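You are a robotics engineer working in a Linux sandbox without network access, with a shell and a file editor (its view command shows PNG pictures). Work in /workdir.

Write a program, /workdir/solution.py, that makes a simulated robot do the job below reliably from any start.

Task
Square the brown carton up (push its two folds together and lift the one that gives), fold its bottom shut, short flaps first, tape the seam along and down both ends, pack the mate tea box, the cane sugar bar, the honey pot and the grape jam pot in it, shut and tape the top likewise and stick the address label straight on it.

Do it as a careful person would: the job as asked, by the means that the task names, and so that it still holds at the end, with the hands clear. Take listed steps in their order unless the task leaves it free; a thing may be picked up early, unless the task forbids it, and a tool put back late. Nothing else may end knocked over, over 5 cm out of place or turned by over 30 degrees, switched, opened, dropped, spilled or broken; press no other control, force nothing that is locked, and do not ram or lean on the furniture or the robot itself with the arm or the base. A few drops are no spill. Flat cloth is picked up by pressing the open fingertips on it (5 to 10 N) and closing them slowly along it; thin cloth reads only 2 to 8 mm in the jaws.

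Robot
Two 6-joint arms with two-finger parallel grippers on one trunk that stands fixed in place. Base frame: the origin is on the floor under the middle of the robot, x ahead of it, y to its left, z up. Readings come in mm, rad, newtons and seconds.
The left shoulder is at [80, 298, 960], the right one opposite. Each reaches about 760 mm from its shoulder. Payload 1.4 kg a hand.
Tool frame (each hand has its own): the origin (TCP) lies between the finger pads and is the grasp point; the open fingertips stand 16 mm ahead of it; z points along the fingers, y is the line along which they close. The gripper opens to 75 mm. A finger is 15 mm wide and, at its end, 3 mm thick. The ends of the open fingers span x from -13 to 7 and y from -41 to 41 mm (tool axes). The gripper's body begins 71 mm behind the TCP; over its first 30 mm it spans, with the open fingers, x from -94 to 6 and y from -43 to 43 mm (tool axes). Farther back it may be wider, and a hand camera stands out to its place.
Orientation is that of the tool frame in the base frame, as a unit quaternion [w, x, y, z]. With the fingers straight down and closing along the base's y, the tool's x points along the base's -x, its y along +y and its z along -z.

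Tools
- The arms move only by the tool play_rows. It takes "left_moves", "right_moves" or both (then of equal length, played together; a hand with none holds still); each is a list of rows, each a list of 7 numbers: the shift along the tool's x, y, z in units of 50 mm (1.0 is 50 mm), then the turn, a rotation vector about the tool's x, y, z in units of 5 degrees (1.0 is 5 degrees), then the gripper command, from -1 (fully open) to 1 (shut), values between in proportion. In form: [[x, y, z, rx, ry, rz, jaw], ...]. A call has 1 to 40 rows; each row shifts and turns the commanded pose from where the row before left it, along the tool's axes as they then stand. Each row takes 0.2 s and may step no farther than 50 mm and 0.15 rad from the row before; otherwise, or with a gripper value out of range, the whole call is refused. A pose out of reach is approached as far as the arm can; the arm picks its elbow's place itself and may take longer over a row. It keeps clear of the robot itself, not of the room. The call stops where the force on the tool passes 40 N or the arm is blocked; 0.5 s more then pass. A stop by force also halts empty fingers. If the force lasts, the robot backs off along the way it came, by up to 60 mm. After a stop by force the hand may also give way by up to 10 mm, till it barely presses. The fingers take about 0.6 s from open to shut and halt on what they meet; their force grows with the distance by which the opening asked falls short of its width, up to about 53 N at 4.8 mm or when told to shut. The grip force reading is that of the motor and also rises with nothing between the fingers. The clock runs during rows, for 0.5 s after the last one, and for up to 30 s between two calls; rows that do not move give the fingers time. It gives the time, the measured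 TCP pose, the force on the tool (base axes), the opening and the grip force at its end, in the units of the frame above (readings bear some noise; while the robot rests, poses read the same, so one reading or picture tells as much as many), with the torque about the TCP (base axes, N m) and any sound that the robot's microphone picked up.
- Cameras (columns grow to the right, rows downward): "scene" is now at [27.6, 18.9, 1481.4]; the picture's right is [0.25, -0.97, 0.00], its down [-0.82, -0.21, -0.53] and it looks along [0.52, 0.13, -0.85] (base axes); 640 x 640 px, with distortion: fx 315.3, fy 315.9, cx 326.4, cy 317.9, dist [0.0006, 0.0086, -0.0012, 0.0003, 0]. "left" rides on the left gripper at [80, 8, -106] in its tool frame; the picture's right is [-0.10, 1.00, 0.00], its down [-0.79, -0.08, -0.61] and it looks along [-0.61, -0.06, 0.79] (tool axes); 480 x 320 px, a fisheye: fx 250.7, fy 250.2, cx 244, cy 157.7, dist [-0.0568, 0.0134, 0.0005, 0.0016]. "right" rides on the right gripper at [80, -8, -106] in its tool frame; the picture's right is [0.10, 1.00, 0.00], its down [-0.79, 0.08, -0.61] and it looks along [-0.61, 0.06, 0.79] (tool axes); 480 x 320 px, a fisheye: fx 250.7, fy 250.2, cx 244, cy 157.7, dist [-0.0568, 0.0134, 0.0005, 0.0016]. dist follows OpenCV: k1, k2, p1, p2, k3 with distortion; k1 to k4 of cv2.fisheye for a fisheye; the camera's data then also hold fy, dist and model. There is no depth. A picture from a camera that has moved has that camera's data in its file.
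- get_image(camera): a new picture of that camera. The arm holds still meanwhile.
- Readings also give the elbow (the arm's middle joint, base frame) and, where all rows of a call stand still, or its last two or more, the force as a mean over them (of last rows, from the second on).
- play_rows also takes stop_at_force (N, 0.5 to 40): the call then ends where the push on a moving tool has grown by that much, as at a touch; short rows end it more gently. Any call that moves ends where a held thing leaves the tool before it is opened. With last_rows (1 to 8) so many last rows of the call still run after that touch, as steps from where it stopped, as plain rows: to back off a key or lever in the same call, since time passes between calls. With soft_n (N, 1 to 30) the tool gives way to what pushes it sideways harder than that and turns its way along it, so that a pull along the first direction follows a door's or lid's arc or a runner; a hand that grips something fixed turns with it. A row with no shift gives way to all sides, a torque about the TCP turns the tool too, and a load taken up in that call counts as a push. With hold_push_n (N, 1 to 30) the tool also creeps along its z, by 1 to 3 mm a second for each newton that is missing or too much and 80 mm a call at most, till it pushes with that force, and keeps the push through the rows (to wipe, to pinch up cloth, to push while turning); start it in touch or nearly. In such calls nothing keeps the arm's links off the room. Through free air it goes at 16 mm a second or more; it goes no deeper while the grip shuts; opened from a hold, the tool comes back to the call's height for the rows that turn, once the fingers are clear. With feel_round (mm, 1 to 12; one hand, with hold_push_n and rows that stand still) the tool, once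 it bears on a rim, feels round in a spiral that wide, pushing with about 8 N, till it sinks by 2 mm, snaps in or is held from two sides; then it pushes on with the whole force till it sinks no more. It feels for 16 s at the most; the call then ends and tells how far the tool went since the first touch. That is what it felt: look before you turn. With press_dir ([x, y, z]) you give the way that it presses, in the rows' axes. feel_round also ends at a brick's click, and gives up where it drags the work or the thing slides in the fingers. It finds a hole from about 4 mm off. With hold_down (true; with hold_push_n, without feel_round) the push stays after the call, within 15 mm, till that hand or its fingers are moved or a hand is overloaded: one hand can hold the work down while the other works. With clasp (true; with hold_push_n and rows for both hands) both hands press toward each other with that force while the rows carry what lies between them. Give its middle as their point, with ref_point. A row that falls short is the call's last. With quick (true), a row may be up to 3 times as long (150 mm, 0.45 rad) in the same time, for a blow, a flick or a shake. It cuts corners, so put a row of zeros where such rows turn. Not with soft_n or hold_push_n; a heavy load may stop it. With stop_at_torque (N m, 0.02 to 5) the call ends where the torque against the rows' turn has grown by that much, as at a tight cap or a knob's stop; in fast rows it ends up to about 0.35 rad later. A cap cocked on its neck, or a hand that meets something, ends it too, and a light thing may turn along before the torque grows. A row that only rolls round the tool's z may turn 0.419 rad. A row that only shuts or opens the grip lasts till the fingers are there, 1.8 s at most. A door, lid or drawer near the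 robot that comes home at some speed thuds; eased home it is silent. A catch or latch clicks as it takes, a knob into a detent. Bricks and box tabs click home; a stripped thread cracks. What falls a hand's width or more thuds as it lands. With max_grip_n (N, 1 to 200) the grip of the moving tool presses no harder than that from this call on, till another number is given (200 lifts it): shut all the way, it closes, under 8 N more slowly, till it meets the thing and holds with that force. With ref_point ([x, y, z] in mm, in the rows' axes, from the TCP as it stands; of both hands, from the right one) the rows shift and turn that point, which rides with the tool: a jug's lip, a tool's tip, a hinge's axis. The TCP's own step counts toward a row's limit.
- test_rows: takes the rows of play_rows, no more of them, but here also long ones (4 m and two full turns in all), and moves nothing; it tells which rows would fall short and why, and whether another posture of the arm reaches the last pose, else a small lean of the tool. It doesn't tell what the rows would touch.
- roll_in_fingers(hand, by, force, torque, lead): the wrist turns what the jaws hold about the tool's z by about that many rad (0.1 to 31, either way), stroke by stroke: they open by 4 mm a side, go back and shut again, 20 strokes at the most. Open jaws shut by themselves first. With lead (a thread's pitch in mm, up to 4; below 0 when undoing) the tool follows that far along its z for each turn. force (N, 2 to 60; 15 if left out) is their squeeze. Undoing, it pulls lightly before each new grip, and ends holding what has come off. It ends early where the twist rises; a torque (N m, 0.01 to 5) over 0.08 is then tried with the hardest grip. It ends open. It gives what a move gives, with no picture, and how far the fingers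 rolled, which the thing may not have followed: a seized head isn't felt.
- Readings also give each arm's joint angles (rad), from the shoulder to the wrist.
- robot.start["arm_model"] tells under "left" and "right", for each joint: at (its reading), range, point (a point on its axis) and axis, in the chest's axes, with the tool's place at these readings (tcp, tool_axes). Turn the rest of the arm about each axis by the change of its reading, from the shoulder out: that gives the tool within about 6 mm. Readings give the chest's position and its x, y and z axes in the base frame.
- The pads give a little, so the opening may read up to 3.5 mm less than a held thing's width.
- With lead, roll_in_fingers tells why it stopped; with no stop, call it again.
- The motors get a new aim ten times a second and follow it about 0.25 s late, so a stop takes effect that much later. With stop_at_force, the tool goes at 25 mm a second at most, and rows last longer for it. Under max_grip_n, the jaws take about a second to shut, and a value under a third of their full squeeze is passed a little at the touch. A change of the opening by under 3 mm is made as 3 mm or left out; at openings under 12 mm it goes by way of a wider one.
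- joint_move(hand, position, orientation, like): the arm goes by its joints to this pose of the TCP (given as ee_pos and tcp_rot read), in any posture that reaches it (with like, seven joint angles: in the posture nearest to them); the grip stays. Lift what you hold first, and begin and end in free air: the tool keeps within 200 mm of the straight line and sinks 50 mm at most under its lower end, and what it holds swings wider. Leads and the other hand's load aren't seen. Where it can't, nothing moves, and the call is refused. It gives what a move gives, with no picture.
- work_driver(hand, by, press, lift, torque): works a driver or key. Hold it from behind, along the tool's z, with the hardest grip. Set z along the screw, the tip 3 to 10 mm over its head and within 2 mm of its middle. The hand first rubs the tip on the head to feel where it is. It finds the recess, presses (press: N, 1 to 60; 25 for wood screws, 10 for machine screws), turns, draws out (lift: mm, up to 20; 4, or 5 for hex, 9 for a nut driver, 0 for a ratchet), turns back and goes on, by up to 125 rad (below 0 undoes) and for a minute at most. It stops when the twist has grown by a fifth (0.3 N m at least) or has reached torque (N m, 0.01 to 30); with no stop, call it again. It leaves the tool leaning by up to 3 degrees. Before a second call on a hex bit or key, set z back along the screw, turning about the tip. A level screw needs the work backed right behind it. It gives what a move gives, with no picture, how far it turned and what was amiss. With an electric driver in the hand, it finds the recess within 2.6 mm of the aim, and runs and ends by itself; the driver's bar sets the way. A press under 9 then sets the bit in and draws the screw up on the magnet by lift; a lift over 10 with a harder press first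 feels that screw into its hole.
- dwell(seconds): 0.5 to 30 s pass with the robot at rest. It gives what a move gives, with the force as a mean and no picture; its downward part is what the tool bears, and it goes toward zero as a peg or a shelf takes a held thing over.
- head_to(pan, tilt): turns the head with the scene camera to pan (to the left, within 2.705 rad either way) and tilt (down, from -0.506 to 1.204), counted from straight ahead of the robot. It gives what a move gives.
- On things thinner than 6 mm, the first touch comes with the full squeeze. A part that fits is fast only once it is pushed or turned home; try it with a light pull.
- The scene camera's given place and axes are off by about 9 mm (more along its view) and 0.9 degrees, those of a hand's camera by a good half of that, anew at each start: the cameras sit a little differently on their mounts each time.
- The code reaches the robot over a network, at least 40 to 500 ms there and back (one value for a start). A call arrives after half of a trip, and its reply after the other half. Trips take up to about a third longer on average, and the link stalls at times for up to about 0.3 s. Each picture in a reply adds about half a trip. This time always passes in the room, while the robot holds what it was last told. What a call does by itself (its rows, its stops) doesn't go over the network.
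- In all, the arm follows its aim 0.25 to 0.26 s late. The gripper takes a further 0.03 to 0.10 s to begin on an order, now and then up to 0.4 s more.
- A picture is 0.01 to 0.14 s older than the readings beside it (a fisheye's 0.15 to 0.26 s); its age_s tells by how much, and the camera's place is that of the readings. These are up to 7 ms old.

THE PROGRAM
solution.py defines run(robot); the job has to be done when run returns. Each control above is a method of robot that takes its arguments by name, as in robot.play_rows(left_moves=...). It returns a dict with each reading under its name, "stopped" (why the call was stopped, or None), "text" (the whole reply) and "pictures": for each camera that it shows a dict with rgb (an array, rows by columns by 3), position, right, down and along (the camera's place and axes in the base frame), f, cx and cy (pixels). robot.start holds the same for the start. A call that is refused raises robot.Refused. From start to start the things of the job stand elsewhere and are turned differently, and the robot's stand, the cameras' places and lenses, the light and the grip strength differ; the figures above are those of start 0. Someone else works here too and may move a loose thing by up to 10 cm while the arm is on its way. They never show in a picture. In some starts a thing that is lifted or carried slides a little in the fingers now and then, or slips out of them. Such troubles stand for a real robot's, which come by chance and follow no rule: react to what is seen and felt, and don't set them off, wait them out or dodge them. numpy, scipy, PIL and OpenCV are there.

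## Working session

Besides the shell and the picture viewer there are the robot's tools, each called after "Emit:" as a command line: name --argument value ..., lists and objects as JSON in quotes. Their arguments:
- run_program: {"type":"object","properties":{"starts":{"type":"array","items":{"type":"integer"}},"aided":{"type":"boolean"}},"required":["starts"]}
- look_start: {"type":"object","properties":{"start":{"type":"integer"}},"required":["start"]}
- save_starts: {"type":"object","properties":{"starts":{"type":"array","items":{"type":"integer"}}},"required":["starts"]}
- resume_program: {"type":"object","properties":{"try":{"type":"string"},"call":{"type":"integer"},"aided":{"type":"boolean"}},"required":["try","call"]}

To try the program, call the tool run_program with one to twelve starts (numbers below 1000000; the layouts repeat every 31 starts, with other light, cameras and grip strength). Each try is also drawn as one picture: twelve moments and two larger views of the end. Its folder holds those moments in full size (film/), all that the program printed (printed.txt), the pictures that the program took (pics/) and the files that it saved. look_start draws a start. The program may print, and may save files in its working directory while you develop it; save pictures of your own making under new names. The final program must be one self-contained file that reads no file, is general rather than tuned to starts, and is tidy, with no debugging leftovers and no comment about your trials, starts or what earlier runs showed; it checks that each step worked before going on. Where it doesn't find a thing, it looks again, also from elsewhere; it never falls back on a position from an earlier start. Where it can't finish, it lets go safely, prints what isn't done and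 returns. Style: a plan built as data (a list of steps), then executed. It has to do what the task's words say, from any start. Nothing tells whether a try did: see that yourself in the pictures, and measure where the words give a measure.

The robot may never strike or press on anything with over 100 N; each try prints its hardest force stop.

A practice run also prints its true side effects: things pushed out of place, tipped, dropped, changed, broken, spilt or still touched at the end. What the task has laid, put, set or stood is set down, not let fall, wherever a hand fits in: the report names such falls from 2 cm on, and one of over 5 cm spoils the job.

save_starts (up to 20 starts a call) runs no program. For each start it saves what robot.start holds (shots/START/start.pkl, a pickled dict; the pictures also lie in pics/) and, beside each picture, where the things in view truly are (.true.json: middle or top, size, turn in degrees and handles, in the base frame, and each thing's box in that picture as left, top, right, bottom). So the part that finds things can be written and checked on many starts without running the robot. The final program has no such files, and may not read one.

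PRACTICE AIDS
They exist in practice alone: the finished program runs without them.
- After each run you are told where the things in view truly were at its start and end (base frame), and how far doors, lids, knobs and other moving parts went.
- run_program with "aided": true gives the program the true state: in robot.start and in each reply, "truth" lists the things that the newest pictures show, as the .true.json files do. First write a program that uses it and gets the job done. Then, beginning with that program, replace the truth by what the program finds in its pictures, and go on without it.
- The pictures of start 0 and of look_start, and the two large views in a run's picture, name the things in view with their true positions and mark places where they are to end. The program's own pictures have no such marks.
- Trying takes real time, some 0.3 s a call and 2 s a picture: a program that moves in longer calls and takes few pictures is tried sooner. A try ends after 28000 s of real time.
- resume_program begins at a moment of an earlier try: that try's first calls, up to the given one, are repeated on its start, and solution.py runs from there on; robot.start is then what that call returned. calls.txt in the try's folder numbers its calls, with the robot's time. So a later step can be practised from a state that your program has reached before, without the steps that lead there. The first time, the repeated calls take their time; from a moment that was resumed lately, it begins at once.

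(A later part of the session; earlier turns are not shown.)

```bash
cd /workdir; cat src/64_goods_plans.py src/76_goods_steps.py src/70_job.py; cat dev/lib.py dev/harness.py
```

```text
# ---------------------------------------------------------------- ways of handling the goods

# For each of the goods: where it enters the carton's mouth, its place inside, and another in case that is taken.
STOWAGE = {"tea": ((14, 10), (54, 31), (48, 28)), "sugar": ((14, -32), (58, -32), (58, -37)),
           "honey": ((-45, -22), (-77, -22), (-70, -20)), "jam": ((-29, 21), (-47, 36), (-38, 38))}
GRIP_DEPTH, PAD_MIDDLE = 18, 11
WORKING_ROOM = Box((520, -10, TABLE), (500, 480, 200))


class Held:
    """One of the goods in a hand whose fingertips are at this point, with these axes."""

    weight = 1.0

    def __init__(self, name, pose, point, axes):
        length, width, height = GOODS[name]
        middles = vec(*pose[:2], TABLE + height / 2) + heading(pose[2]) * np.linspace(-1, 1, 3)[:, None] * (length - width) / 2
        self.balls = np.column_stack([(middles - point) @ axes + TIP, np.full(3, width * 0.62)])
        self.name, self.width, self.centre, self.way_back = name, width, self.balls[1, :3], None

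    def is_held(self, opening):
        return self.width - 8 < opening < self.width + 9


def moving_path(name, pose, point, yaw, taking, leaving, above, tilts, leans, skews):
    """A hand's path down to one of the goods, and down from the point `above` to set it at this point and yaw.

    `taking` and `leaving` are the obstacles at the two places. A box may be taken askew by one of the skews."""
    length, width, height = GOODS[name]
    grips = (range(0, 360, 30), (-16, -8, 0), [0], [0]) if name in POTS else ((0, 180), [0], (0, 20), skews)
    turn, swing, place, askew, half, tilt, lean = grid(*grips, (0, 180), tilts, leans)
    first, last = rot_z(pose[2] + turn + half), rot_z(yaw) @ rot_x(lean) @ rot_z(half + swing)
    dislike = abs(tilt) / 100 + abs(lean) / 30 + place / 100 + abs(askew) / 12
    grip = X * (place + PAD_MIDDLE * np.sin(tilt * DEG) * (name in POTS))[:, None] + Z * (height - GRIP_DEPTH)
    starts, ends = vec(*pose[:2], TABLE) + np.einsum("kij,kj->ki", first, grip), point + np.einsum("kij,kj->ki", last, grip)
    square, first, last = first @ pointing(0, tilt), first @ pointing(0, tilt, askew), last @ pointing(0, tilt)
    stations = [(starts - first[:, :, 2] * back + Z * z, first, taking, dislike) for back, z in ((70, 15), (35, 8), (0, 0), (0, 70))]
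    stations += [(ends + (above - point) * vec(aside, aside, part) + Z * 5, last, leaving, dislike)
                 for aside, part in zip((1, 0.65, 0.3, 0, 0, 0), np.linspace(1, 0, 6))]
    cost, path = easiest(Path(hand, stations, width + 12, stride=360, roomy=12, rigid=True) for hand in HANDS)
    pick = path.picks[0]
    return cost, path, Held(name, pose, starts[pick], square[pick]), vec(*point[:2], yaw)


def packing_path(name, pose, carton, things, spare=False):
    """The path that takes one of the goods to its place in the carton."""
    above = carton.place(*STOWAGE[name][0], HEIGHT / 2 + FLAP + 20)
    point = carton.place(*STOWAGE[name][1 + spare], CARD - HEIGHT / 2)
    return moving_path(name, pose, point, bearing(carton.axes[:, 0]), FLOOR + things + carton.boxes(),
                       FLOOR + things + carton.boxes(work=range(12), by=FINGERS), above,
                       (-20, 0, 15, 25, 30, 35, 40), range(-10, 11, 5), (-7, 0, 7))


def squaring_room(flat, fixtures):
    """The room that the flat carton and the hands at its folds need, and more if it has to be shifted first."""
    axes = rot_z(bearing(flat.axes[:, 0]))
    if not lies_well(flat, fixtures):
        return [Can(flat.centre, 270, 200)]
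    return [Box(flat.centre, (410, 290, 200), axes), Box(flat.centre, (600, 120, 200), axes)]


def parking_plan(name, pose, things, reserved, carton):
    """Takes one of the goods to a spot outside the reserved room, from which it can be packed in this carton."""
    spots = np.column_stack(grid(np.arange(things.near + 55, 680, 25), np.arange(things.right + 60, things.left - 60, 25), [TABLE]))
    room = np.min([thing.distance(spots + Z * 20) for thing in things + reserved], axis=0) - GOODS[name][0] / 2
    dislike = strain(90, room, 45) + norm(spots[:, :2] - pose[:2]) / 250 + abs(spots[:, 0] - 480) / 400

    def plan(index, turn):
        spot = spots[index]
        yaw = bearing(spot - arm_base(HANDS[int(spot[1] < 0)])) + turn
        cost, *rest = moving_path(name, pose, spot, yaw, FLOOR + things, FLOOR + things, spot + Z * 65,
                                  range(-30, 71, 10), [0], range(-18, 19, 9))
        return (cost + dislike[index] + (cost < 20 and packing_path(name, vec(*spot[:2], yaw), carton, things)[0] / 2), *rest)

    return cheapest((plan(index, turn) for index in dislike.argsort() for turn in ([0] if name in POTS else (0, -45, 45))), 4, 12)
# ---------------------------------------------------------------- steps with the goods


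def take_goods(job, name, plan):
    """Takes one of the goods as the plan for its pose has it; gives the hand's path and the thing's new pose."""
    arms = job.arms
    job.locate(name)
    for stop, within in ((0, 30), (1, 9)):
        path, *_ = sound(plan(job.poses[name]), "move the " + name)
        arms.begin({path.hand: path.q[stop]}, job.everything(), FULL_OPENING)
        job.confirm(name, path.hand, within)
    path, held, pose = sound(plan(job.poses[name]), "move the " + name)
    hand = path.hand
    arms.begin({hand: path.q[1]}, job.everything(), FULL_OPENING)
    for q in path.q[1:3]:
        arms.play({hand: q}, 12)
        arms.settle({hand: q}, 2.5)
    arms.grip(0, hand, max_grip_n=25)
    arms.grip(0, hand)
    if not held.is_held(arms.opening(hand)):
        raise Trouble(f"the fingers missed the {name}")
    arms.load[hand], held.way_back = held, path.q[3:1:-1]
    arms.play({hand: path.q[3]}, 15)
    return path, pose


def set_down(job, hand, stops):
    """Lowers what the hand holds through these postures, and lets go of it once it stands."""
    arms, held = job.arms, job.arms.load[hand]
    arms.travel(hand, stops[0], job.everything(), pace=30)
    for q in stops[1:]:
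        arms.play({hand: q}, 12)
        if arms.tip(hand)[2] > place_of(hand, q)[2] + 18:
            raise Trouble(f"the {held.name} met something on its way down")
        arms.settle({hand: q}, 2.5)
    arms.load[hand] = None
    arms.play({hand: backed(hand, stops[-1], -Z * 7)}, 6)
    arms.grip(held.width + 12, hand, max_grip_n=200)
    arms.play({hand: stops[-2::-1]}, 15)


def park_goods(job, name, reserved, carton):
    path, pose = take_goods(job, name, lambda pose: parking_plan(name, pose, job.around(name), reserved, carton))
    set_down(job, path.hand, path.q[[4, 7, 9]])
    job.poses[name] = pose


def clear_away(job):
    """Moves the goods that are in the way of the work, or that could not be packed from where they stand."""
    reserved = [WORKING_ROOM] + squaring_room(job.carton, job.around(*GOODS))
    place = closing_places(job.around(*GOODS), 90)[0]
    for name in [*GOODS] * 2:
        pose, things = job.poses[name], job.around(name)
        room = min(box.distance(vec(*pose[:2], TABLE)) for box in reserved)
        if room < GOODS[name][0] / 2 - 10 or packing_path(name, pose, place, things)[0] > 6:
            if parking_plan(name, pose, things, reserved, place)[0] <= 20:
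                park_goods(job, name, reserved, place)


def pack(job, name):
    if name in job.packed:
        return
    if packing_path(name, job.poses[name], job.carton, job.around(name))[0] > 8 or job.attempt == 3:
        park_goods(job, name, [WORKING_ROOM], job.carton)
    path, _ = take_goods(job, name, lambda pose: packing_path(name, pose, job.carton, job.around(name), job.attempt in (2, 4)))
    set_down(job, path.hand, path.q[4:])
    job.packed.append(name)
    del job.poses[name]
    job.look_at_carton()
# ---------------------------------------------------------------- keeping track of things

TABLE_SPOTS = np.column_stack(grid((420, 620), (-450, -150, 150, 450)))


class Job:
    """The robot, and what it knows of the things on the table."""

    def __init__(self, arms, eyes):
        self.arms, self.eyes = arms, eyes
        self.poses, self.table, self.carton, self.guesses = {}, None, None, []
        self.gun_home = self.gun_ready = self.label_on = None
        self.packed, self.attempt = [], 0

    def around(self, *skip):
        skip += tuple(load.name for load in self.arms.load.values() if load)
        return Bench({name: pose for name, pose in self.poses.items() if name not in skip}, *self.table)

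    def everything(self, *skip):
        return FLOOR + self.around(*skip) + self.carton.boxes() if self.carton else UNKNOWN_ROOM

    def park(self):
        for hand in sorted(HANDS, key=lambda hand: -self.arms.tip(hand)[2]):
            self.arms.park(hand, self.everything())

    def expect(self, *states):
        """Notes how the carton should stand after the next move, and how else it may."""
        self.guesses = [*states, self.carton]

    def look_at_carton(self):
        self.carton = (self.guesses or [self.carton])[0]
        self.park()
        self.carton, self.guesses = self.eyes.carton(self.guesses or [self.carton]), []
        return self.carton

    def views(self, near):
        """Pictures of the table: from the head, and then from above its parts, beginning at `near`."""
        self.park()
        yield self.eyes.look()
        for spot in sorted([near, *TABLE_SPOTS], key=lambda spot: norm(spot - near)):
            cost, path = easiest(vantage_path(hand, self.eyes.mounts[hand], spot, self.everything())
                                 for hand in HANDS if not self.arms.load[hand])
            if cost < 10:
                self.arms.begin({path.hand: path.q[0]}, self.everything(), FULL_OPENING)
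                yield self.eyes.look(path.hand)

    def locate(self, name):
        for view in self.views(self.poses.get(name, vec(500, 0))[:2]):
            sights = find_things(view, [name], self.carton, self.poses)
            if sights:
                self.poses |= sights
                return sights[name]
        raise Trouble(f"the {name} is nowhere to be seen")

    def confirm(self, name, hand, within):
        """Finds a thing's pose more exactly from the hand that is about to take it."""
        pose, shown = LOOKS[name].confirm(self.eyes.look(hand), self.poses[name])
        if shown < 0.4 or norm(pose[:2] - self.poses[name][:2]) > within:
            raise Trouble(f"the {name} is not where it was")
        self.poses[name] = pose


def survey(job):
    """Calibrates the arms and cameras on the things that lie about, and finds them all."""
    arms, eyes = job.arms, job.eyes

    def take_stock(view):
        sights = find_things(view, LOOKS)
        if "flat" not in sights:
            raise Trouble("the flat carton is not to be seen")
        x, y, yaw = sights["flat"] = right_way_round(view, sights["flat"])
        job.poses = {name: pose for name, pose in sights.items() if name != "flat"} | {"leaflet": find_leaflet(view)}
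        job.table, job.carton = find_table(view), lying(vec(x, y, 0) - heading(yaw) * WIDTH / 2, yaw, 2)
        return sights

    job.park()
    arms.call("head_to", pan=HEAD_PANS[job.attempt % len(HEAD_PANS)], tilt=HEAD_TILT)
    views = [eyes.raw("scene")]
    sights = take_stock(views[0])
    for hand in HANDS:
        for posture in SURVEY_POSTURES[hand]:
            arms.travel(hand, vec(*posture) * DEG, job.everything())
            views.append(eyes.raw(hand))
        arms.park(hand, job.everything())
    if eyes.calibrate(views, {name: sights[name] for name in LANDMARKS if name in sights}) < 0.3:
        raise Trouble("the cameras do not agree on where things are")
    for name in sorted(LOOKS.keys() - take_stock(eyes.look()).keys()):
        job.locate(name)
import glob,pickle,numpy as np
np.set_printoptions(precision=1,suppress=True,linewidth=170)
exec(''.join(open(f).read() for f in sorted(glob.glob('/workdir/src/*.py'))))
def LOG(n): return pickle.load(open(glob.glob('/workdir/runs/%03d_*'%n)[0]+'/log.pkl','rb'))
def Q(r,h): return np.delete(r[h+'_joint angles'],2)
import json,time
def truth(i):
    T={}
    for c in ['scene','left','right']:
        for t in json.load(open(f'/workdir/shots/{i}/pics/000_{c}.true.json'))['things']: T.setdefault(t['name'],t)
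    return T
TN={'tea':'mate tea box','sugar':'cane sugar bar','honey':'honey pot','jam':'grape jam pot','label':'address label','gun':'red tape gun'}
def layout(i):
    """flat carton, poses"""
    T=truth(i); P={k:vec(*(T[n]['centre']+rot_z(T[n]['yaw'])@vec(32,9.5,0)*(k=='gun'))[:2],T[n]['yaw']+90*(k=='label')) for k,n in TN.items() if n in T}
    P.update({k:vec(*v) for k,v in json.load(open('/workdir/dev/extra.json')).get(str(i),{}).items() if k not in P and k!='table'})
    t=T['brown carton inside']; R=rot_z(t['yaw']); return lying(np.array(t['top'])+R@vec(0,44.5,0),t['yaw'],2),P
def around(P,*skip): return [s for k,p in P.items() if k not in skip for s in solids(k,p)]
def POSE(r,h):
    w,x,y,z=r[h+'_tcp_rot']; return np.array(r[h+'_ee_pos'],float),Rotation.from_quat([x,y,z,w]).as_matrix()
def Q(r,h): return inverse(h,*POSE(r,h),at=0)[0]
def RUN(n,s=None): return pickle.load(open(glob.glob('/workdir/runs/%03d_start%s'%(n,'*' if s is None else s))[0]+'/log.pkl','rb'))['log']
def dump(n,s,first,last,hands=HANDS):
    for e in RUN(n,s):
        if first<=e['n']<=last and e['name']!='get_image':
            r=e['reply']; o='#%d t%.0f'%(e['n'],r['time_s'])
            for h in hands:
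                p,R=POSE(r,h); ap,aR=e['aim'][h]
                o+=' | %s tip%s aim%s F%s z%s w%.0f'%(h[0],(p+R@TIP).round().astype(int),(ap+aR@TIP-p-R@TIP).round().astype(int),np.round(r[h+'_ft_force']).astype(int),(R[:,2]*10).round().astype(int),r[h+'_gripper_width'])
            print(o,r.get('heard',''))
import base64
def thaw(v):
    if isinstance(v,list): return [thaw(x) for x in v]
        d={k:thaw(x) for k,x in v.items() if k!='__c'}
        if '__c' not in v: return d
        o=object.__new__(globals()[v['__c']]); o.__dict__.update(d); return o
    return v
def SNAP(e):
    d=thaw(pickle.loads(base64.b64decode(e['snap']))); off=d['_cal'][0]
    for h in HANDS: set_offset(h,off[h])
    return d
def dump(n,s,first,last,hands=HANDS):
    for e in RUN(n,s):
        if first<=e['n']<=last and e['name']!='get_image':
            d=SNAP(e); a=object.__new__(Arms); a.reply=e['reply']; a.aim=e['aim']; a.load=d['_load']; r=a.reply; o='#%d t%.0f'%(e['n'],r['time_s'])
            for h in hands:
                o+=' | %s%s lag%s F%s M%s w%.0f'%(h[0],a.tip(h).round().astype(int),(place_of(h,a.aimed(h))-a.tip(h)).round().astype(int),a.push(h).round().astype(int),np.round(r[h+'_ft_force']).astype(int),r[h+'_gripper_width'])
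            print(o.replace('  ',' ').replace('  ',' ').replace('[ ','['),r.get('heard',''),(r.get('stopped') or '')[:40])
def arms_of(e):
    d=SNAP(e); a=object.__new__(Arms); a.reply=e['reply']; a.aim=e['aim']; a.load=d['_load']; ey=object.__new__(Eyes); ey.arms=a; _,ey.errors,ey.mounts=d['_cal']; return a,ey,d
def view_of(e,cam=None):
    a,ey,d=arms_of(e); cam=cam or list(e['pictures'])[0]; a.call=lambda *x,**k:{'pictures':e['pictures']}; return ey.look(cam),a,d
def table(i):
    n,r,l=json.load(open('/workdir/dev/extra.json'))[str(i)]['table']; P=layout(i)[1]
    if l-r<1270: m=np.clip((l+r)/2,-150,100); r,l=min(r,m-640),max(l,m+640)
    return round((n-12)/50)*50,r,l
def failed(i):
    P,c,t=pickle.load(open(f'/tmp/fail_{i}.pkl','rb')); return P,Carton(**c),t
def cs(c): return 'C%s yaw %.0f'%(c.centre.round().astype(int),bearing(c.axes[:,0]) if abs(c.axes[2,0])<.7 else bearing(crosswise(c))-90)
FRICTION = vec(0.5, 0.8, 0.8, 0.1, 0.08, 0.08)
def _push(self, hand, at=TIP):
    q = self.joints(hand)
    torque = STIFFNESS * (self.aimed(hand) - self.bearing_load(hand, q))
    lever = jacobian(hand, q, self.tip(hand, at))[:3].T
    return np.linalg.lstsq(lever / FRICTION[:, None], torque / FRICTION, rcond=None)[0]
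Arms.push=_push
def I(v): return str(np.round(v).astype(int)).replace('  ',' ').replace('  ',' ').replace('[ ','[')


# ---- dev harness (not in the final program)
import pickle, sys, time, traceback, base64
np.set_printoptions(precision=1,suppress=True,linewidth=170)
OUT=open('out.txt','w')
def log(*a): print(*a,file=OUT,flush=True)
FRICTION = vec(0.5, 0.8, 0.8, 0.1, 0.08, 0.08)
def _push(self, hand, at=TIP):
    q = self.joints(hand)
    torque = STIFFNESS * (self.aimed(hand) - self.bearing_load(hand, q))
    lever = jacobian(hand, q, self.tip(hand, at))[:3].T
    return np.linalg.lstsq(lever / FRICTION[:, None], torque / FRICTION, rcond=None)[0]
Arms.push=_push
class Spy:
    def __init__(s,robot):
        s.r=robot; s.Refused=robot.Refused; s.start=robot.start; s.T={}; s.n=0; s.calls=[]; s.arms=None; s.snap=None; s.note(robot.start)
        if 'RESUME' in globals(): s.n=RESUME['n']; s.T=RESUME['T']; s.start=dict(RESUME['reply'])
    def note(s,r):
        for t in r.get('truth',[]):
            o=s.T.get(t['name'])
            if o and 'carton' not in t['name'] and 'gun' not in t['name'] and 'centre' in t and t['centre'][2]<790 and np.linalg.norm(np.subtract(t['centre'],o['centre']))>7: log('#%d MOVED'%s.n,t['name'],np.round(o['centre']),'->',np.round(t['centre']),t.get('tilt'),'since',o['n'])
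        for t in r.get('truth',[]): s.T[t['name'].replace('brown carton ','')]=dict(t,n=s.n)
    def __getattr__(s,name):
        def f(**kw):
            r=getattr(s.r,name)(**kw); s.n+=1; s.note(r); a=s.arms
            last=r if 'left_ee_pos' in r else a.reply
            s.calls.append(dict(n=s.n,name=name,kw=kw if name!='play_rows' else list(kw),T=dict(s.T),pictures=r.get('pictures'),truth=r.get('truth'),aim=dict(a.aim),asked=dict(a.asked),
                reply={k:v for k,v in last.items() if k not in('text','pictures','truth')},snap=s.snap and s.snap(),where=[f.name for f in traceback.extract_stack()[-7:-1]]))
            if r.get('stopped'): log('#%d STOP'%s.n,r['stopped'][:200])
            if 'thud' in r.get('heard',''): log('#%d HEARD'%s.n,r['heard'])
            for k in r:
                if 'out of reach' in k: log('#%d SHORT'%s.n,k[:5],r[k][:120])
            return r
        return f
    def save(s): pickle.dump(dict(start=s.r.start,log=s.calls),open('log.pkl','wb'))
def pic(c): return SPY.arms.call('get_image',camera=c)['pictures'][c]
def true_carton(T=None):
    """z axis: toward the bottom flaps, or up when it stands; from the newest truth of any parts"""
    T=T or SPY.T; fl={k:v for k,v in T.items() if k.endswith('flap')}; new=max(v.get('n',0) for v in fl.values())
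    from scipy.optimize import least_squares
    idx={'right':0,'left':1,'back':2,'front':3}
    th=max([(T[k].get('n',0),abs(180*(k[0]=='b')-T[k]['now'])) for k in ('right wall','left wall','back wall') if k in T])[1]
    def build(p):
        ang=lambda e:[T.get('%s %s flap'%(n,e),{'now':0})['now'] for n in idx]
        return Carton(p[:3],from_rotvec(p[3:]),ang('bottom'),ang('top'),th)
    def res(p):
        c=build(p); r=[]
        for k,v in T.items():
            w=k.split(); wt=1 if v.get('n',0)>=new else 1e-3
            if k=='brown carton': r+=list((c.wall(3)[0]-v['centre'])*wt)
            elif w[-1]=='wall': r+=list((c.wall(idx[w[0]])[0]-v['centre'])*wt)
            elif w[-1]=='flap':
                h,d,n=c.flap(idx[w[0]],v['now'],1 if w[1]=='bottom' else -1); r+=list((h-v['pivot'])*wt)+list((h+d*37.5-v['centre'])*wt)
        return np.array(r)
    s=min((least_squares(res,np.r_[450,0,830,to_rotvec(rot_z(y)@r)]) for y in (-80,10,100,190) for r in (rot_x(0),rot_x(90),rot_x(170),rot_y(90),rot_y(-90))),key=lambda s:s.cost)
    c=build(s.x)
    if c.axes[2,2]<-.7: c=Carton(c.centre,c.axes*vec(1,-1,-1),[c.lower[i] for i in (0,1,3,2)],[c.upper[i] for i in (0,1,3,2)],180-th)
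    return c
def cs(c): return 'C%s yaw %.0f up %s corner %.0f U%s L%s'%(c.centre.round().astype(int),bearing(c.axes[:,0]) if abs(c.axes[2,0])<.7 else bearing(c.axes[:,1])-90,(c.axes[:,2]*57.3).round().astype(int),c.corner,np.round(c.upper).astype(int),np.round(c.lower).astype(int))
def like(c,e):
    if e is None: return c
    o=[c,c.half_round(0)]
    if max(c.upper+c.lower)>80 and max(e.upper+e.lower)>80 and min(max(e.upper),max(e.lower))<30: o=[k for k in o if (max(k.lower)>80)==(max(e.lower)>80)] or o
    return max(o+[k.half_round(2) for k in o],key=lambda k:(k.axes*e.axes).sum())
def tru(T):
    return {k:vec(*(T[n]['centre']+rot_z(T[n]['yaw'])@vec(28,9.5,0)*(k=='gun'))[:2],T[n]['yaw']+90*(k=='label')) for k,n in TN.items() if n in T}
def perr(k,p,t): d=p-t; d[2]=wrap(d[2],{'gun':360,'label':360,'honey':.01,'jam':.01}.get(k,180)); return d
def cerr(c):
    if not SPY.T: return ''
    t=like(true_carton(),c); return 'ERR %s %.0f %.0f %s'%((c.centre-t.centre).round().astype(int),wrap(bearing(c.axes[:,0])-bearing(t.axes[:,0])),c.corner-t.corner,np.round(vec(*c.upper)-t.upper).astype(int))
def freeze(v):
    if isinstance(v,dict): return {k:freeze(x) for k,x in v.items()}
    if isinstance(v,(list,tuple)): return [freeze(x) for x in v]
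    if type(v).__name__ in globals() and hasattr(v,'__dict__'): return {'__c':type(v).__name__,**freeze(vars(v))}
    return v
def thaw(v):
    if isinstance(v,list): return [thaw(x) for x in v]
        d={k:thaw(x) for k,x in v.items() if k!='__c'}
        if '__c' not in v: return d
        o=object.__new__(globals()[v['__c']]); o.__dict__.update(d); return o
    return v
TN={'tea':'mate tea box','sugar':'cane sugar bar','honey':'honey pot','jam':'grape jam pot','label':'address label','gun':'red tape gun'}
def I(v): return str(np.round(v).astype(int)).replace('[ ','[')
def hands_rel(c):
    a=SPY.arms; return ' '.join('%s%s F%s w%.0f'%(h[0],I((a.tip(h)-c.centre)@c.axes),I(a.push(h)@c.axes),a.opening(h)) for h in HANDS if not a.is_parked(h))
def rel(say=''):
    pic('scene'); c=like(true_carton(),JOB.carton); log('#%d'%SPY.n,say,cs(c),hands_rel(c))
_fit=fit_carton; FITS=[]
def fit_carton(view,e):
    r=_fit(view,e); SPY.calls[-1].setdefault('expected',[]).append(freeze(e)); FITS.append('%.0f/%.2f'%r[:2]); return r
_carton=Eyes.carton
def _c(self,g):
    FITS.clear()
    try: c=_carton(self,g)
    except Trouble: log('#%d'%SPY.n,'LOOK FAILED',*FITS,SPY.T and cs(true_carton())); raise
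    log('#%d'%SPY.n,'LOOK',*FITS,cs(c),cerr(c),hands_rel(c)); return c
Eyes.carton=_c
_cal=Eyes.calibrate
def _k(self,*a): t=_cal(self,*a); log('calibrated %.2f'%t); return t
Eyes.calibrate=_k
def _wrap_look(kind):
    f=getattr(Look,kind)
    def g(self,view,*a):
        pose,shown=f(self,view,*a); name=([k for k,v in LOOKS.items() if v is self]+['stuck'])[0]; t=tru(SPY.T); tn='label' if name=='stuck' else name
        log('#%d'%SPY.n,kind,name,view.camera,I(pose),'%.2f'%shown,I(perr(tn,pose,t[tn])) if tn in t else ''); return pose,shown
    setattr(Look,kind,g)
_wrap_look('find'); _wrap_look('confirm')
_fg=fit_grip
def fit_grip(view,p,A,grip):
    g,s=_fg(view,p,A,grip); log('#%d'%SPY.n,'GRIP %.2f'%s,(g.tip-grip.tip).round(1),(to_rotvec(g.axes@grip.axes.T)/DEG).round(1)); return g,s
_to=Roller.to
def _t(self,x,z,pitch,push=vec(0,0,0)):
    a=self.arms; n=SPY.n
    try: _to(self,x,z,pitch,push)
    finally:
        at=a.load['right'].at; log('#%d'%SPY.n,'roll',I([x,z,pitch]),I((a.tip('right',at)-self.carton.centre)@self.carton.axes),I(a.push('right',at)@self.carton.axes),a.reply.get('heard',''),'lag%.0f'%norm(place_of('left',a.aimed('left'))-a.tip('left')) if self.hold else '')
Roller.to=_t
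_pack=pack
def pack(job,name):
    new=name not in job.packed; _pack(job,name)
    if new and SPY.T:
        t=SPY.T[TN[name]]; c=like(true_carton(),job.carton); log('packed',name,I((t['centre']-c.centre)@c.axes),round(wrap(t['yaw']-bearing(c.axes[:,0]),180)),t.get('tilt'),t['n'])
for _,st in PLAN:
    for k,s_ in enumerate(st):
        if isinstance(s_,partial): st[k]=partial(pack,**s_.keywords)
def snap():
    return base64.b64encode(pickle.dumps({k:freeze(v) for k,v in vars(JOB).items() if k not in('arms','eyes')}|{'_load':freeze(JOB.arms.load),'_cal':(dict(OFFSET),JOB.eyes.errors,JOB.eyes.mounts)})).decode()
def succeeds(job,steps,what):
    try:
        for step in steps:
            t,n=time.process_time(),SPY.n; step(job)
            if SPY.n>n: SPY.calls[-1]['snap']=snap(); log('== #%d'%SPY.n,getattr(step,'__name__','pack'),'done t=%d cpu %d'%(SPY.arms.reply['time_s'],time.process_time()-t))
    except Exception as e:
        log('#%d'%SPY.n,'TROUBLE' if isinstance(e,Trouble) else 'CRASH',what+':',e,[(f.name,f.lineno) for f in traceback.extract_tb(sys.exc_info()[2])][-4:]); print('Trouble',what,e); SPY.save()
        return False
    return True
def stages(first=0,last=99,attempts=ATTEMPTS,skip=0):
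    """runs PLAN[first:last]; skip = steps left out of the first stage at its first attempt"""
    job=JOB
    for number,(what,steps) in list(enumerate(PLAN))[first:last]:
        for job.attempt in range(attempts):
            if succeeds(job,[free_hands,take_stock_again]+steps if job.attempt else steps[skip*(number==first):],what): break
        else:
            succeeds(job,[free_hands],'free the hands'); log('GAVE UP',what); return
    log('FINISHED')
def dev_run(robot,main):
    global SPY,JOB,RESUME
    if 'RESUMES' in globals(): RESUME=min(RESUMES,key=lambda r:abs(r['reply']['time_s']-robot.start['time_s']) if 'time_s' in robot.start else 0)
    SPY=Spy(robot); a=Arms(SPY); SPY.arms=a; JOB=Job(a,Eyes(a) if 'RESUME' not in globals() else object.__new__(Eyes)); JOB.eyes.arms=a; SPY.snap=snap
    if 'RESUME' in globals():
        a.aim={h:np.array(v) for h,v in RESUME['aim'].items()}; a.asked=RESUME['asked']
        if RESUME['snap']:
            d=thaw(pickle.loads(base64.b64decode(RESUME['snap']))); a.load=d.pop('_load'); off,JOB.eyes.errors,JOB.eyes.mounts=d.pop('_cal'); [set_offset(h,off[h]) for h in HANDS]; vars(JOB).update(d)
    try: main(a)
    except Exception:
        log("CRASH",repr(sys.exc_info()[1]),[(f.name,f.lineno) for f in traceback.extract_tb(sys.exc_info()[2])][-4:]); print('CRASH')
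    finally: SPY.save()
def run(robot): dev_run(robot,main)
```

```bash
cd /workdir; head -c 3500 runs/111_start3/out.txt; echo; echo ======; grep -h "lab" runs/110_start3/out.txt | head -16 | cut -c1-170; echo =====; grep -h "lab" runs/109_start3/out.txt | head -16 | cut -c1-170
```

```text
#557 find label scene [519 317  -7] 0.79 [-1  1  0]
#568 lab0 [-3 23] yaw -2 tilt 32 z[16 80] C[448 -21] 152 | l[-37  33  67] F[-1  1  1]
#571 lab0 [-3 23] yaw -2 tilt 31 z[-1 61] C[448 -21] 152 | l[-37  33  48] F[0 1 1]
#575 lab0 [0 23] yaw -2 tilt 20 z[0 42] C[448 -21] 152 | l[-39  34  27] F[0 0 0]
#578 lab0 [1 22] yaw -3 tilt 14 z[0 28] C[448 -21] 152 | l[-40  35  11] F[0 0 0]
#580 lab0 [5 21] yaw -5 tilt 17 z[0 34] C[448 -21] 152 | l[-35  35  15] F[0  0 -2]
#586 lab0 [5 21] yaw -5 tilt 17 z[0 34] C[448 -21] 152 | l[-35  34  14] F[-1  1 -2]
#589 lab0 [5 20] yaw -5 tilt 17 z[0 34] C[448 -21] 152 | l[-36  34  14] F[-1  1 -2] | r[32 27 23] F[0  1 -2]
#593 lab0 [5 20] yaw -5 tilt 17 z[0 34] C[448 -21] 152 | l[-35  34  14] F[-1  1 -2] | r[32 23 -1] F[0  1 -8]
#596 lab0 [1 22] yaw -1 tilt 6 z[0 5] C[448 -21] 152 | l[-86  61  59] F[-4  3  3] | r[31 21 -5] F[0  0 -7]
#601 find stuck scene [458  -2 151] 0.92 [ -1    0 -180]
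== #601 stick_label done t=1389 cpu 0
#605 lab0 [0 21] yaw -1 tilt 0 z[0 0] C[448 -21] 152 | l[43 20 18] F[2  0 -1] | r[88 -62  -7] F[0  0 -9]
#607 lab0 [1 22] yaw -1 tilt 0 z[0 0] C[448 -21] 152 | l[38 21 -6] F[1  0 -6] | r[88 -61  -7] F[0  0 -9]
#609 lab0 [0 21] yaw -1 tilt 0 z[0 0] C[448 -21] 152 | l[42 21 11] F[0 0 1] | r[88 -61  -7] F[0  0 -9]
#611 lab0 [0 21] yaw -1 tilt 0 z[0 0] C[448 -21] 152 | l[16 22 -5] F[1  0 -6] | r[88 -61  -7] F[0  0 -9]
#613 lab0 [0 21] yaw -1 tilt 0 z[0 0] C[448 -21] 152 | l[21 22 11] F[0 0 1] | r[88 -62  -7] F[0  0 -9]
#615 lab0 [0 21] yaw -1 tilt 0 z[0 0] C[448 -21] 152 | l[-6 23 -5] F[0  0 -6] | r[88 -61  -7] F[0  0 -9]
#617 lab0 [0 21] yaw -1 tilt 0 z[0 0] C[448 -21] 152 | l[-2 24 12] F[0 0 1] | r[88 -61  -7] F[0  0 -9]
#619 lab0 [0 21] yaw -1 tilt 0 z[0 0] C[448 -21] 152 | l[-27  23  -4] F[1  0 -6] | r[88 -61  -7] F[0  0 -9]
#621 lab0 [0 21] yaw -1 tilt 0 z[0 0] C[448 -21] 152 | l[-25  25  11] F[0 0 2] | r[88 -61  -7] F[ 0   0 -10]
#623 lab0 [0 21] yaw -1 tilt 0 z[0 0] C[448 -21] 152 | l[-49  24  -3] F[0  0 -6] | r[88 -61  -7] F[ 0   0 -10]
#625 lab0 [0 21] yaw -1 tilt 0 z[0 0] C[448 -21] 152 | l[-46  24  12] F[0 0 1] | r[88 -61  -7] F[ 0   0 -10]
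#627 lab0 [0 21] yaw -1 tilt 0 z[0 0] C[448 -21] 152 | l[40 20 -5] F[1  0 -6] | r[88 -61  -7] F[ 0   0 -10]
#629 lab0 [0 21] yaw -1 tilt 0 z[0 0] C[448 -21] 152 | l[-46  25  12] F[0 -1  1] | r[88 -61  -7] F[ 0   0 -10]
#631 lab0 [0 21] yaw -1 tilt 0 z[0 0] C[448 -21] 152 | l[41 -2 -5] F[1  0 -6] | r[88 -61  -7] F[ 0   0 -10]
#633 lab0 [0 21] yaw -1 tilt 0 z[0 0] C[448 -21] 152 | l[-47   1  13] F[0 0 1] | r[88 -61  -7] F[ 0   0 -10]
#635 lab0 [0 21] yaw -1 tilt 0 z[0 0] C[448 -21] 152 | l[40 44 -6] F[1  0 -6] | r[88 -61  -7] F[ 0   0 -10]
#637 lab0 [0 21] yaw -1 tilt 0 z[0 0] C[448 -21] 152 | l[-47  48  12] F[0 0 2] | r[87 -61  -7] F[ 0   0 -10]
== #639 smooth_label done t=1480 cpu 0
#642 find stuck scene [458  -2 151] 0.92 [  0    0 -180]
== #642 check_label done t=1489 cpu 0
FINISHED

======
#557 find label scene [519 317  -7] 0.79 [-1  1  0]
#570 lab0 [-3 23] yaw -1 tilt 33 z[19 79] C[448 -21] 152 | l[-35  30  67] F[-2  1  1]
#573 lab0 [-3 24] yaw -1 tilt 32 z[0 59] C[448 -21] 152 | l[-35  30  47] F[-2  1  1]
#576 lab0 [-2 22] yaw -1 tilt 20 z[-1 38] C[448 -21] 152 | l[-39  31  26] F[0 0 1]
#578 lab0 [-2 21] yaw -1 tilt 10 z[0 25] C[448 -21] 152 | l[-42  31  11] F[-2  1  1]
#581 lab0 [-5 22] yaw -1 tilt 6 z[0 20] C[448 -21] 152 | l[-45  31   6] F[-2  1  0]
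#587 lab0 [-4 23] yaw -1 tilt 6 z[0 20] C[448 -21] 152 | l[-45  32   6] F[-1  1 -1]
#590 lab0 [-4 23] yaw -1 tilt 6 z[0 20] C[448 -21] 152 | l[-45  31   5] F[-2  1  0] | r[35 28 25] F[1  1 -3]
#592 lab0 [-4 23] yaw -1 tilt 6 z[0 20] C[448 -21] 152 | l[-45  31   5] F[-2  1  0] | r[20 20 -2] F[-2  1 -4]
#595 lab0 [-7 23] yaw -1 tilt 6 z[0 5] C[448 -21] 152 | l[-93  44  60] F[-5  2  2] | r[19 20 -2] F[-2  0 -4]
== #600 stick_label done t=1387 cpu 0
#604 lab0 [-7 23] yaw -1 tilt 6 z[0 5] C[448 -21] 152 | l[35 22 18] F[1  0 -1] | r[86 -62  -7] F[0  0 -9]
#606 lab0 [-7 23] yaw -1 tilt 6 z[0 5] C[448 -21] 152 | l[33 22 -4] F[1  0 -7] | r[87 -62  -6] F[0  0 -9]
#608 lab0 [-7 23] yaw -1 tilt 6 z[0 5] C[448 -21] 152 | l[36 23 10] F[0 0 1] | r[87 -62  -6] F[0  0 -9]
#610 lab0 [-7 23] yaw -1 tilt 6 z[0 5] C[448 -21] 152 | l[12 25 -2] F[0  0 -7] | r[87 -62  -6] F[0  0 -9]
#612 lab0 [-7 23] yaw -1 tilt 6 z[0 5] C[448 -21] 152 | l[13 24 11] F[0 0 1] | r[87 -62  -6] F[0  0 -9]
=====
#557 find label scene [519 317  -7] 0.80 [-1  1  0]
#568 lab0 [-4 23] yaw -1 tilt 33 z[18 79] C[448 -21] 152 | l[-36  29  67] F[-4  1  2]
#571 lab0 [-3 23] yaw -1 tilt 33 z[0 60] C[448 -21] 152 | l[-36  30  47] F[-3  1  2]
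#574 lab0 [-2 22] yaw -1 tilt 21 z[-1 40] C[448 -21] 152 | l[-39  31  27] F[-1  0  1]
#577 lab0 [-2 23] yaw -2 tilt 12 z[0 26] C[448 -21] 152 | l[-41  32  13] F[-2  1  1]
#581 lab0 [-5 24] yaw -2 tilt 6 z[0 20] C[448 -21] 152 | l[-45  32   6] F[-2  1  1]
#588 lab0 [-7 23] yaw -2 tilt 5 z[0 19] C[448 -21] 152 | l[-46  32   5] F[-3  1  2] | r[36 26 24] F[1  1 -3]
#590 lab0 [-7 23] yaw -2 tilt 5 z[0 19] C[448 -21] 152 | l[-46  32   5] F[-3  1  1] | r[17 20 -2] F[-1  1 -4]
#593 lab0 [-8 24] yaw -1 tilt 0 z[0 1] C[448 -21] 152 | l[-92  45  62] F[-4  2  2] | r[15 21 -3] F[-1  1 -4]
== #598 stick_label done t=1385 cpu 0
#602 lab0 [-8 23] yaw -1 tilt 0 z[0 1] C[448 -21] 152 | l[40 14 18] F[2  0 -1] | r[88 -60  -5] F[0  0 -6]
#604 lab0 [-8 23] yaw -1 tilt 0 z[0 1] C[448 -21] 152 | l[41 14  4] F[2  0 -1] | r[88 -60  -5] F[0  0 -6]
#606 lab0 [-8 23] yaw -1 tilt 0 z[0 1] C[448 -21] 152 | l[-57  15  -1] F[-1  0 -1] | r[88 -60  -5] F[0  0 -7]
#608 lab0 [-8 23] yaw -1 tilt 0 z[0 1] C[448 -21] 152 | l[-60  16  14] F[0 0 1] | r[87 -60  -5] F[0  0 -6]
#610 lab0 [-8 23] yaw -1 tilt 0 z[0 1] C[448 -21] 152 | l[39 33  6] F[2  0 -2] | r[87 -60  -5] F[0  0 -6]
#612 lab0 [-8 24] yaw -1 tilt 0 z[0 1] C[448 -21] 152 | l[-58  33  -1] F[0  0 -2] | r[87 -60  -5] F[0  0 -6]
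```

```bash
cd /workdir; for s in 15 19 7; do echo == $s; grep -n "TROUBLE\|CRASH\|GAVE\|FINISHED\|thud\|STOP\|packed\|MOVED" runs/108_start$s/out.txt | cut -c1-200; done
```

```text
== 15
23:#62 MOVED honey pot [ 483. -367.  797.] -> [ 485. -367.  773.] 0 since 61
24:#63 MOVED honey pot [ 485. -367.  773.] -> [ 480. -366.  767.] 0 since 62
28:#85 MOVED grape jam pot [ 579. -315.  795.] -> [ 582. -315.  773.] 0 since 84
29:#86 MOVED grape jam pot [ 582. -315.  773.] -> [ 577. -315.  766.] 1 since 85
88:#309 MOVED mate tea box [330. 321. 761.] -> [328. 329. 761.] 0 since 308
89:#324 MOVED mate tea box [488. -67. 818.] -> [488. -66. 786.] 6 since 323
90:#326 MOVED mate tea box [488. -66. 780.] -> [486. -64. 773.] 5 since 325
92:packed tea [51  25 -25] -1 0 330
97:#356 MOVED cane sugar bar [432. -80. 803.] -> [432. -80. 777.] 4 since 355
99:packed sugar [55 -29 -28] -1 0 365
104:#370 TROUBLE pack the honey: the honey is not where it was [('pack', 2648), ('pack', 2384), ('take_goods', 2330), ('confirm', 1831)]
115:#381 TROUBLE pack the honey: the honey is not where it was [('pack', 2648), ('pack', 2384), ('take_goods', 2330), ('confirm', 1831)]
126:#409 MOVED honey pot [406.  38. 816.] -> [407.  39. 781.] 1 since 408
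127:#411 MOVED honey pot [407.  38. 778.] -> [406.  38. 771.] 1 since 410
129:packed honey [-67 -21 -23] -2 0 415
134:#443 MOVED cane sugar bar [426. -82. 765.] -> [426. -73. 765.] 0 since 442
135:#443 MOVED honey pot [402.  38. 770.] -> [408.  47. 771.] 1 since 442
136:#443 TROUBLE pack the jam: the jam met something on its way down [('succeeds', 2659), ('pack', 2648), ('pack', 2385), ('set_down', 2353)]
137:#447 MOVED grape jam pot [ 582. -312.  839.] -> [ 583. -312.  770.] 1 since 446
138:#448 MOVED grape jam pot [ 583. -312.  770.] -> [ 580. -313.  763.] 1 since 447
148:#486 TROUBLE pack the jam: the jam met something on its way down [('succeeds', 2659), ('pack', 2648), ('pack', 2385), ('set_down', 2353)]
149:#490 MOVED grape jam pot [ 582. -312.  838.] -> [ 583. -313.  770.] 1 since 489
157:#498 TROUBLE pack the jam: there is no room or reach to move the jam [('pack', 2648), ('pack', 2384), ('take_goods', 2328), ('sound', 1478)]
166:#521 MOVED grape jam pot [ 582. -318.  796.] -> [ 586. -319.  777.] 1 since 520
167:#523 MOVED grape jam pot [ 583. -318.  772.] -> [ 582. -318.  765.] 0 since 522
171:#556 TROUBLE pack the jam: the jam met something on its way down [('succeeds', 2659), ('pack', 2648), ('pack', 2385), ('set_down', 2353)]
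172:#560 MOVED grape jam pot [ 582. -312.  833.] -> [ 584. -314.  766.] 0 since 559
182:#595 MOVED grape jam pot [466.  33. 810.] -> [468.  35. 780.] 11 since 594
183:#601 MOVED honey pot [410.  52. 770.] -> [403.  55. 770.] 0 since 600
185:packed jam [-39  35 -23] -64 0 604
191:#636 MOVED mate tea box [495. -57. 768.] -> [515.  15. 768.] 0 since 635
192:#636 MOVED cane sugar bar [429. -71. 765.] -> [484. -45. 765.] 0 since 635
193:#636 MOVED grape jam pot [473.  32. 770.] -> [432.  54. 770.] 0 since 635
241:FINISHED
== 19
23:#62 MOVED mate tea box [531. 428. 793.] -> [533. 428. 772.] 0 since 61
24:#64 MOVED mate tea box [531. 428. 769.] -> [530. 427. 761.] 1 since 63
28:#83 MOVED honey pot [ 432. -322.  798.] -> [ 433. -322.  771.] 1 since 82
29:#84 MOVED honey pot [ 433. -322.  771.] -> [ 433. -322.  763.] 1 since 83
33:#106 MOVED grape jam pot [ 554. -319.  793.] -> [ 555. -319.  772.] 1 since 105
92:#345 MOVED mate tea box [501. -46. 809.] -> [499. -45. 773.] 7 since 344
94:packed tea [42  29 -25] -4 0 353
96:#357 MOVED mate tea box [508. -44. 768.] -> [491. -52. 768.] 0 since 356
102:#389 MOVED cane sugar bar [431. -80. 808.] -> [431. -80. 777.] 3 since 388
103:#393 MOVED mate tea box [486. -53. 768.] -> [495. -53. 768.] 0 since 392
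105:packed sugar [54 -28 -28] -1 0 396
110:#419 MOVED honey pot [396.  49. 815.] -> [397.  50. 782.] 1 since 418
111:#420 MOVED honey pot [397.  50. 782.] -> [398.  46. 776.] 2 since 419
113:packed honey [-71 -21 -23] -20 0 427
115:#431 MOVED honey pot [391.  44. 770.] -> [396.  49. 770.] 0 since 430
121:#463 TROUBLE pack the jam: the jam met something on its way down [('succeeds', 2659), ('pack', 2648), ('pack', 2385), ('set_down', 2353)]
122:#467 MOVED grape jam pot [ 552. -318.  837.] -> [ 553. -318.  770.] 1 since 466
129:#479 MOVED mate tea box [488. -42. 768.] -> [496. -50. 768.] 0 since 478
130:#479 MOVED cane sugar bar [420. -68. 765.] -> [429. -77. 765.] 0 since 478
136:#511 MOVED grape jam pot [461.  46. 791.] -> [461.  34. 773.] 7 since 510
138:packed jam [-41  22 -23] -26 0 516
144:#548 MOVED mate tea box [497. -49. 768.] -> [512.  -2. 768.] 0 since 547
145:#548 MOVED cane sugar bar [428. -70. 765.] -> [485. -69. 765.] 0 since 547
146:#548 MOVED grape jam pot [462.  32. 770.] -> [427.  23. 770.] 0 since 547
194:FINISHED
== 7
23:#62 MOVED mate tea box [509. 353. 794.] -> [510. 354. 772.] 1 since 61
27:#81 MOVED honey pot [ 410. -471.  795.] -> [ 410. -471.  771.] 0 since 80
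56:#209 TROUBLE tape the bottom: the roller left its track [('tape_seam', 2286), ('along_top', 2246), ('_t', 2642), ('to', 2241)]
109:#345 MOVED mate tea box [481. -56. 809.] -> [481. -56. 777.] 7 since 344
111:packed tea [50  27 -25] 0 0 351
114:#354 MOVED cane sugar bar [386. 276. 758.] -> [356. 323. 758.] 0 since 353
116:#355 MOVED cane sugar bar [356. 323. 758.] -> [352. 330. 758.] 0 since 354
118:#356 TROUBLE pack the sugar: the sugar is not where it was [('pack', 2648), ('pack', 2384), ('take_goods', 2330), ('confirm', 1831)]
130:#385 MOVED cane sugar bar [428. -73. 806.] -> [428. -73. 770.] 4 since 384
131:#388 MOVED mate tea box [484. -55. 768.] -> [491. -54. 768.] 0 since 387
133:packed sugar [53 -29 -28] -1 0 391
138:#412 MOVED honey pot [394.  51. 817.] -> [393.  52. 782.] 1 since 411
139:#413 MOVED honey pot [393.  52. 782.] -> [395.  47. 777.] 1 since 412
141:packed honey [-67 -22 -23] 72 0 420
146:#447 MOVED grape jam pot [438.  28. 794.] -> [449.  38. 779.] 12 since 446
147:#453 MOVED honey pot [388.  48. 770.] -> [381.  49. 770.] 0 since 452
149:packed jam [-40  31 -23] -10 0 456
155:#488 MOVED mate tea box [485. -47. 768.] -> [515. -14. 768.] 0 since 487
156:#488 MOVED cane sugar bar [420. -68. 765.] -> [479. -72. 765.] 0 since 487
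157:#488 MOVED grape jam pot [450.  38. 770.] -> [434.  29. 770.] 0 since 487
163:#514 STOP stopped in row 12 (right hand): the held thing left the tool; the commanded pose is now the measured one
164:#514 HEARD thud
165:#514 TROUBLE tape the top: stopped in row 12 (right hand): the held thing left the tool; the commanded pose is now the measured one [('sight_gun', 2254), ('travel', 524), ('play', 461), ('send', 4
173:#530 TROUBLE tape the top: there is no room or reach to take the tape gun [('turn_gun', 2161), ('move_gun', 2152), ('take_gun', 2122), ('sound', 1478)]
181:#541 TROUBLE tape the top: there is no room or reach to take the tape gun [('turn_gun', 2161), ('move_gun', 2152), ('take_gun', 2122), ('sound', 1478)]
189:#552 TROUBLE tape the top: there is no room or reach to take the tape gun [('turn_gun', 2161), ('move_gun', 2152), ('take_gun', 2122), ('sound', 1478)]
197:#563 TROUBLE tape the top: there is no room or reach to take the tape gun [('turn_gun', 2161), ('move_gun', 2152), ('take_gun', 2122), ('sound', 1478)]
199:GAVE UP tape the top
```

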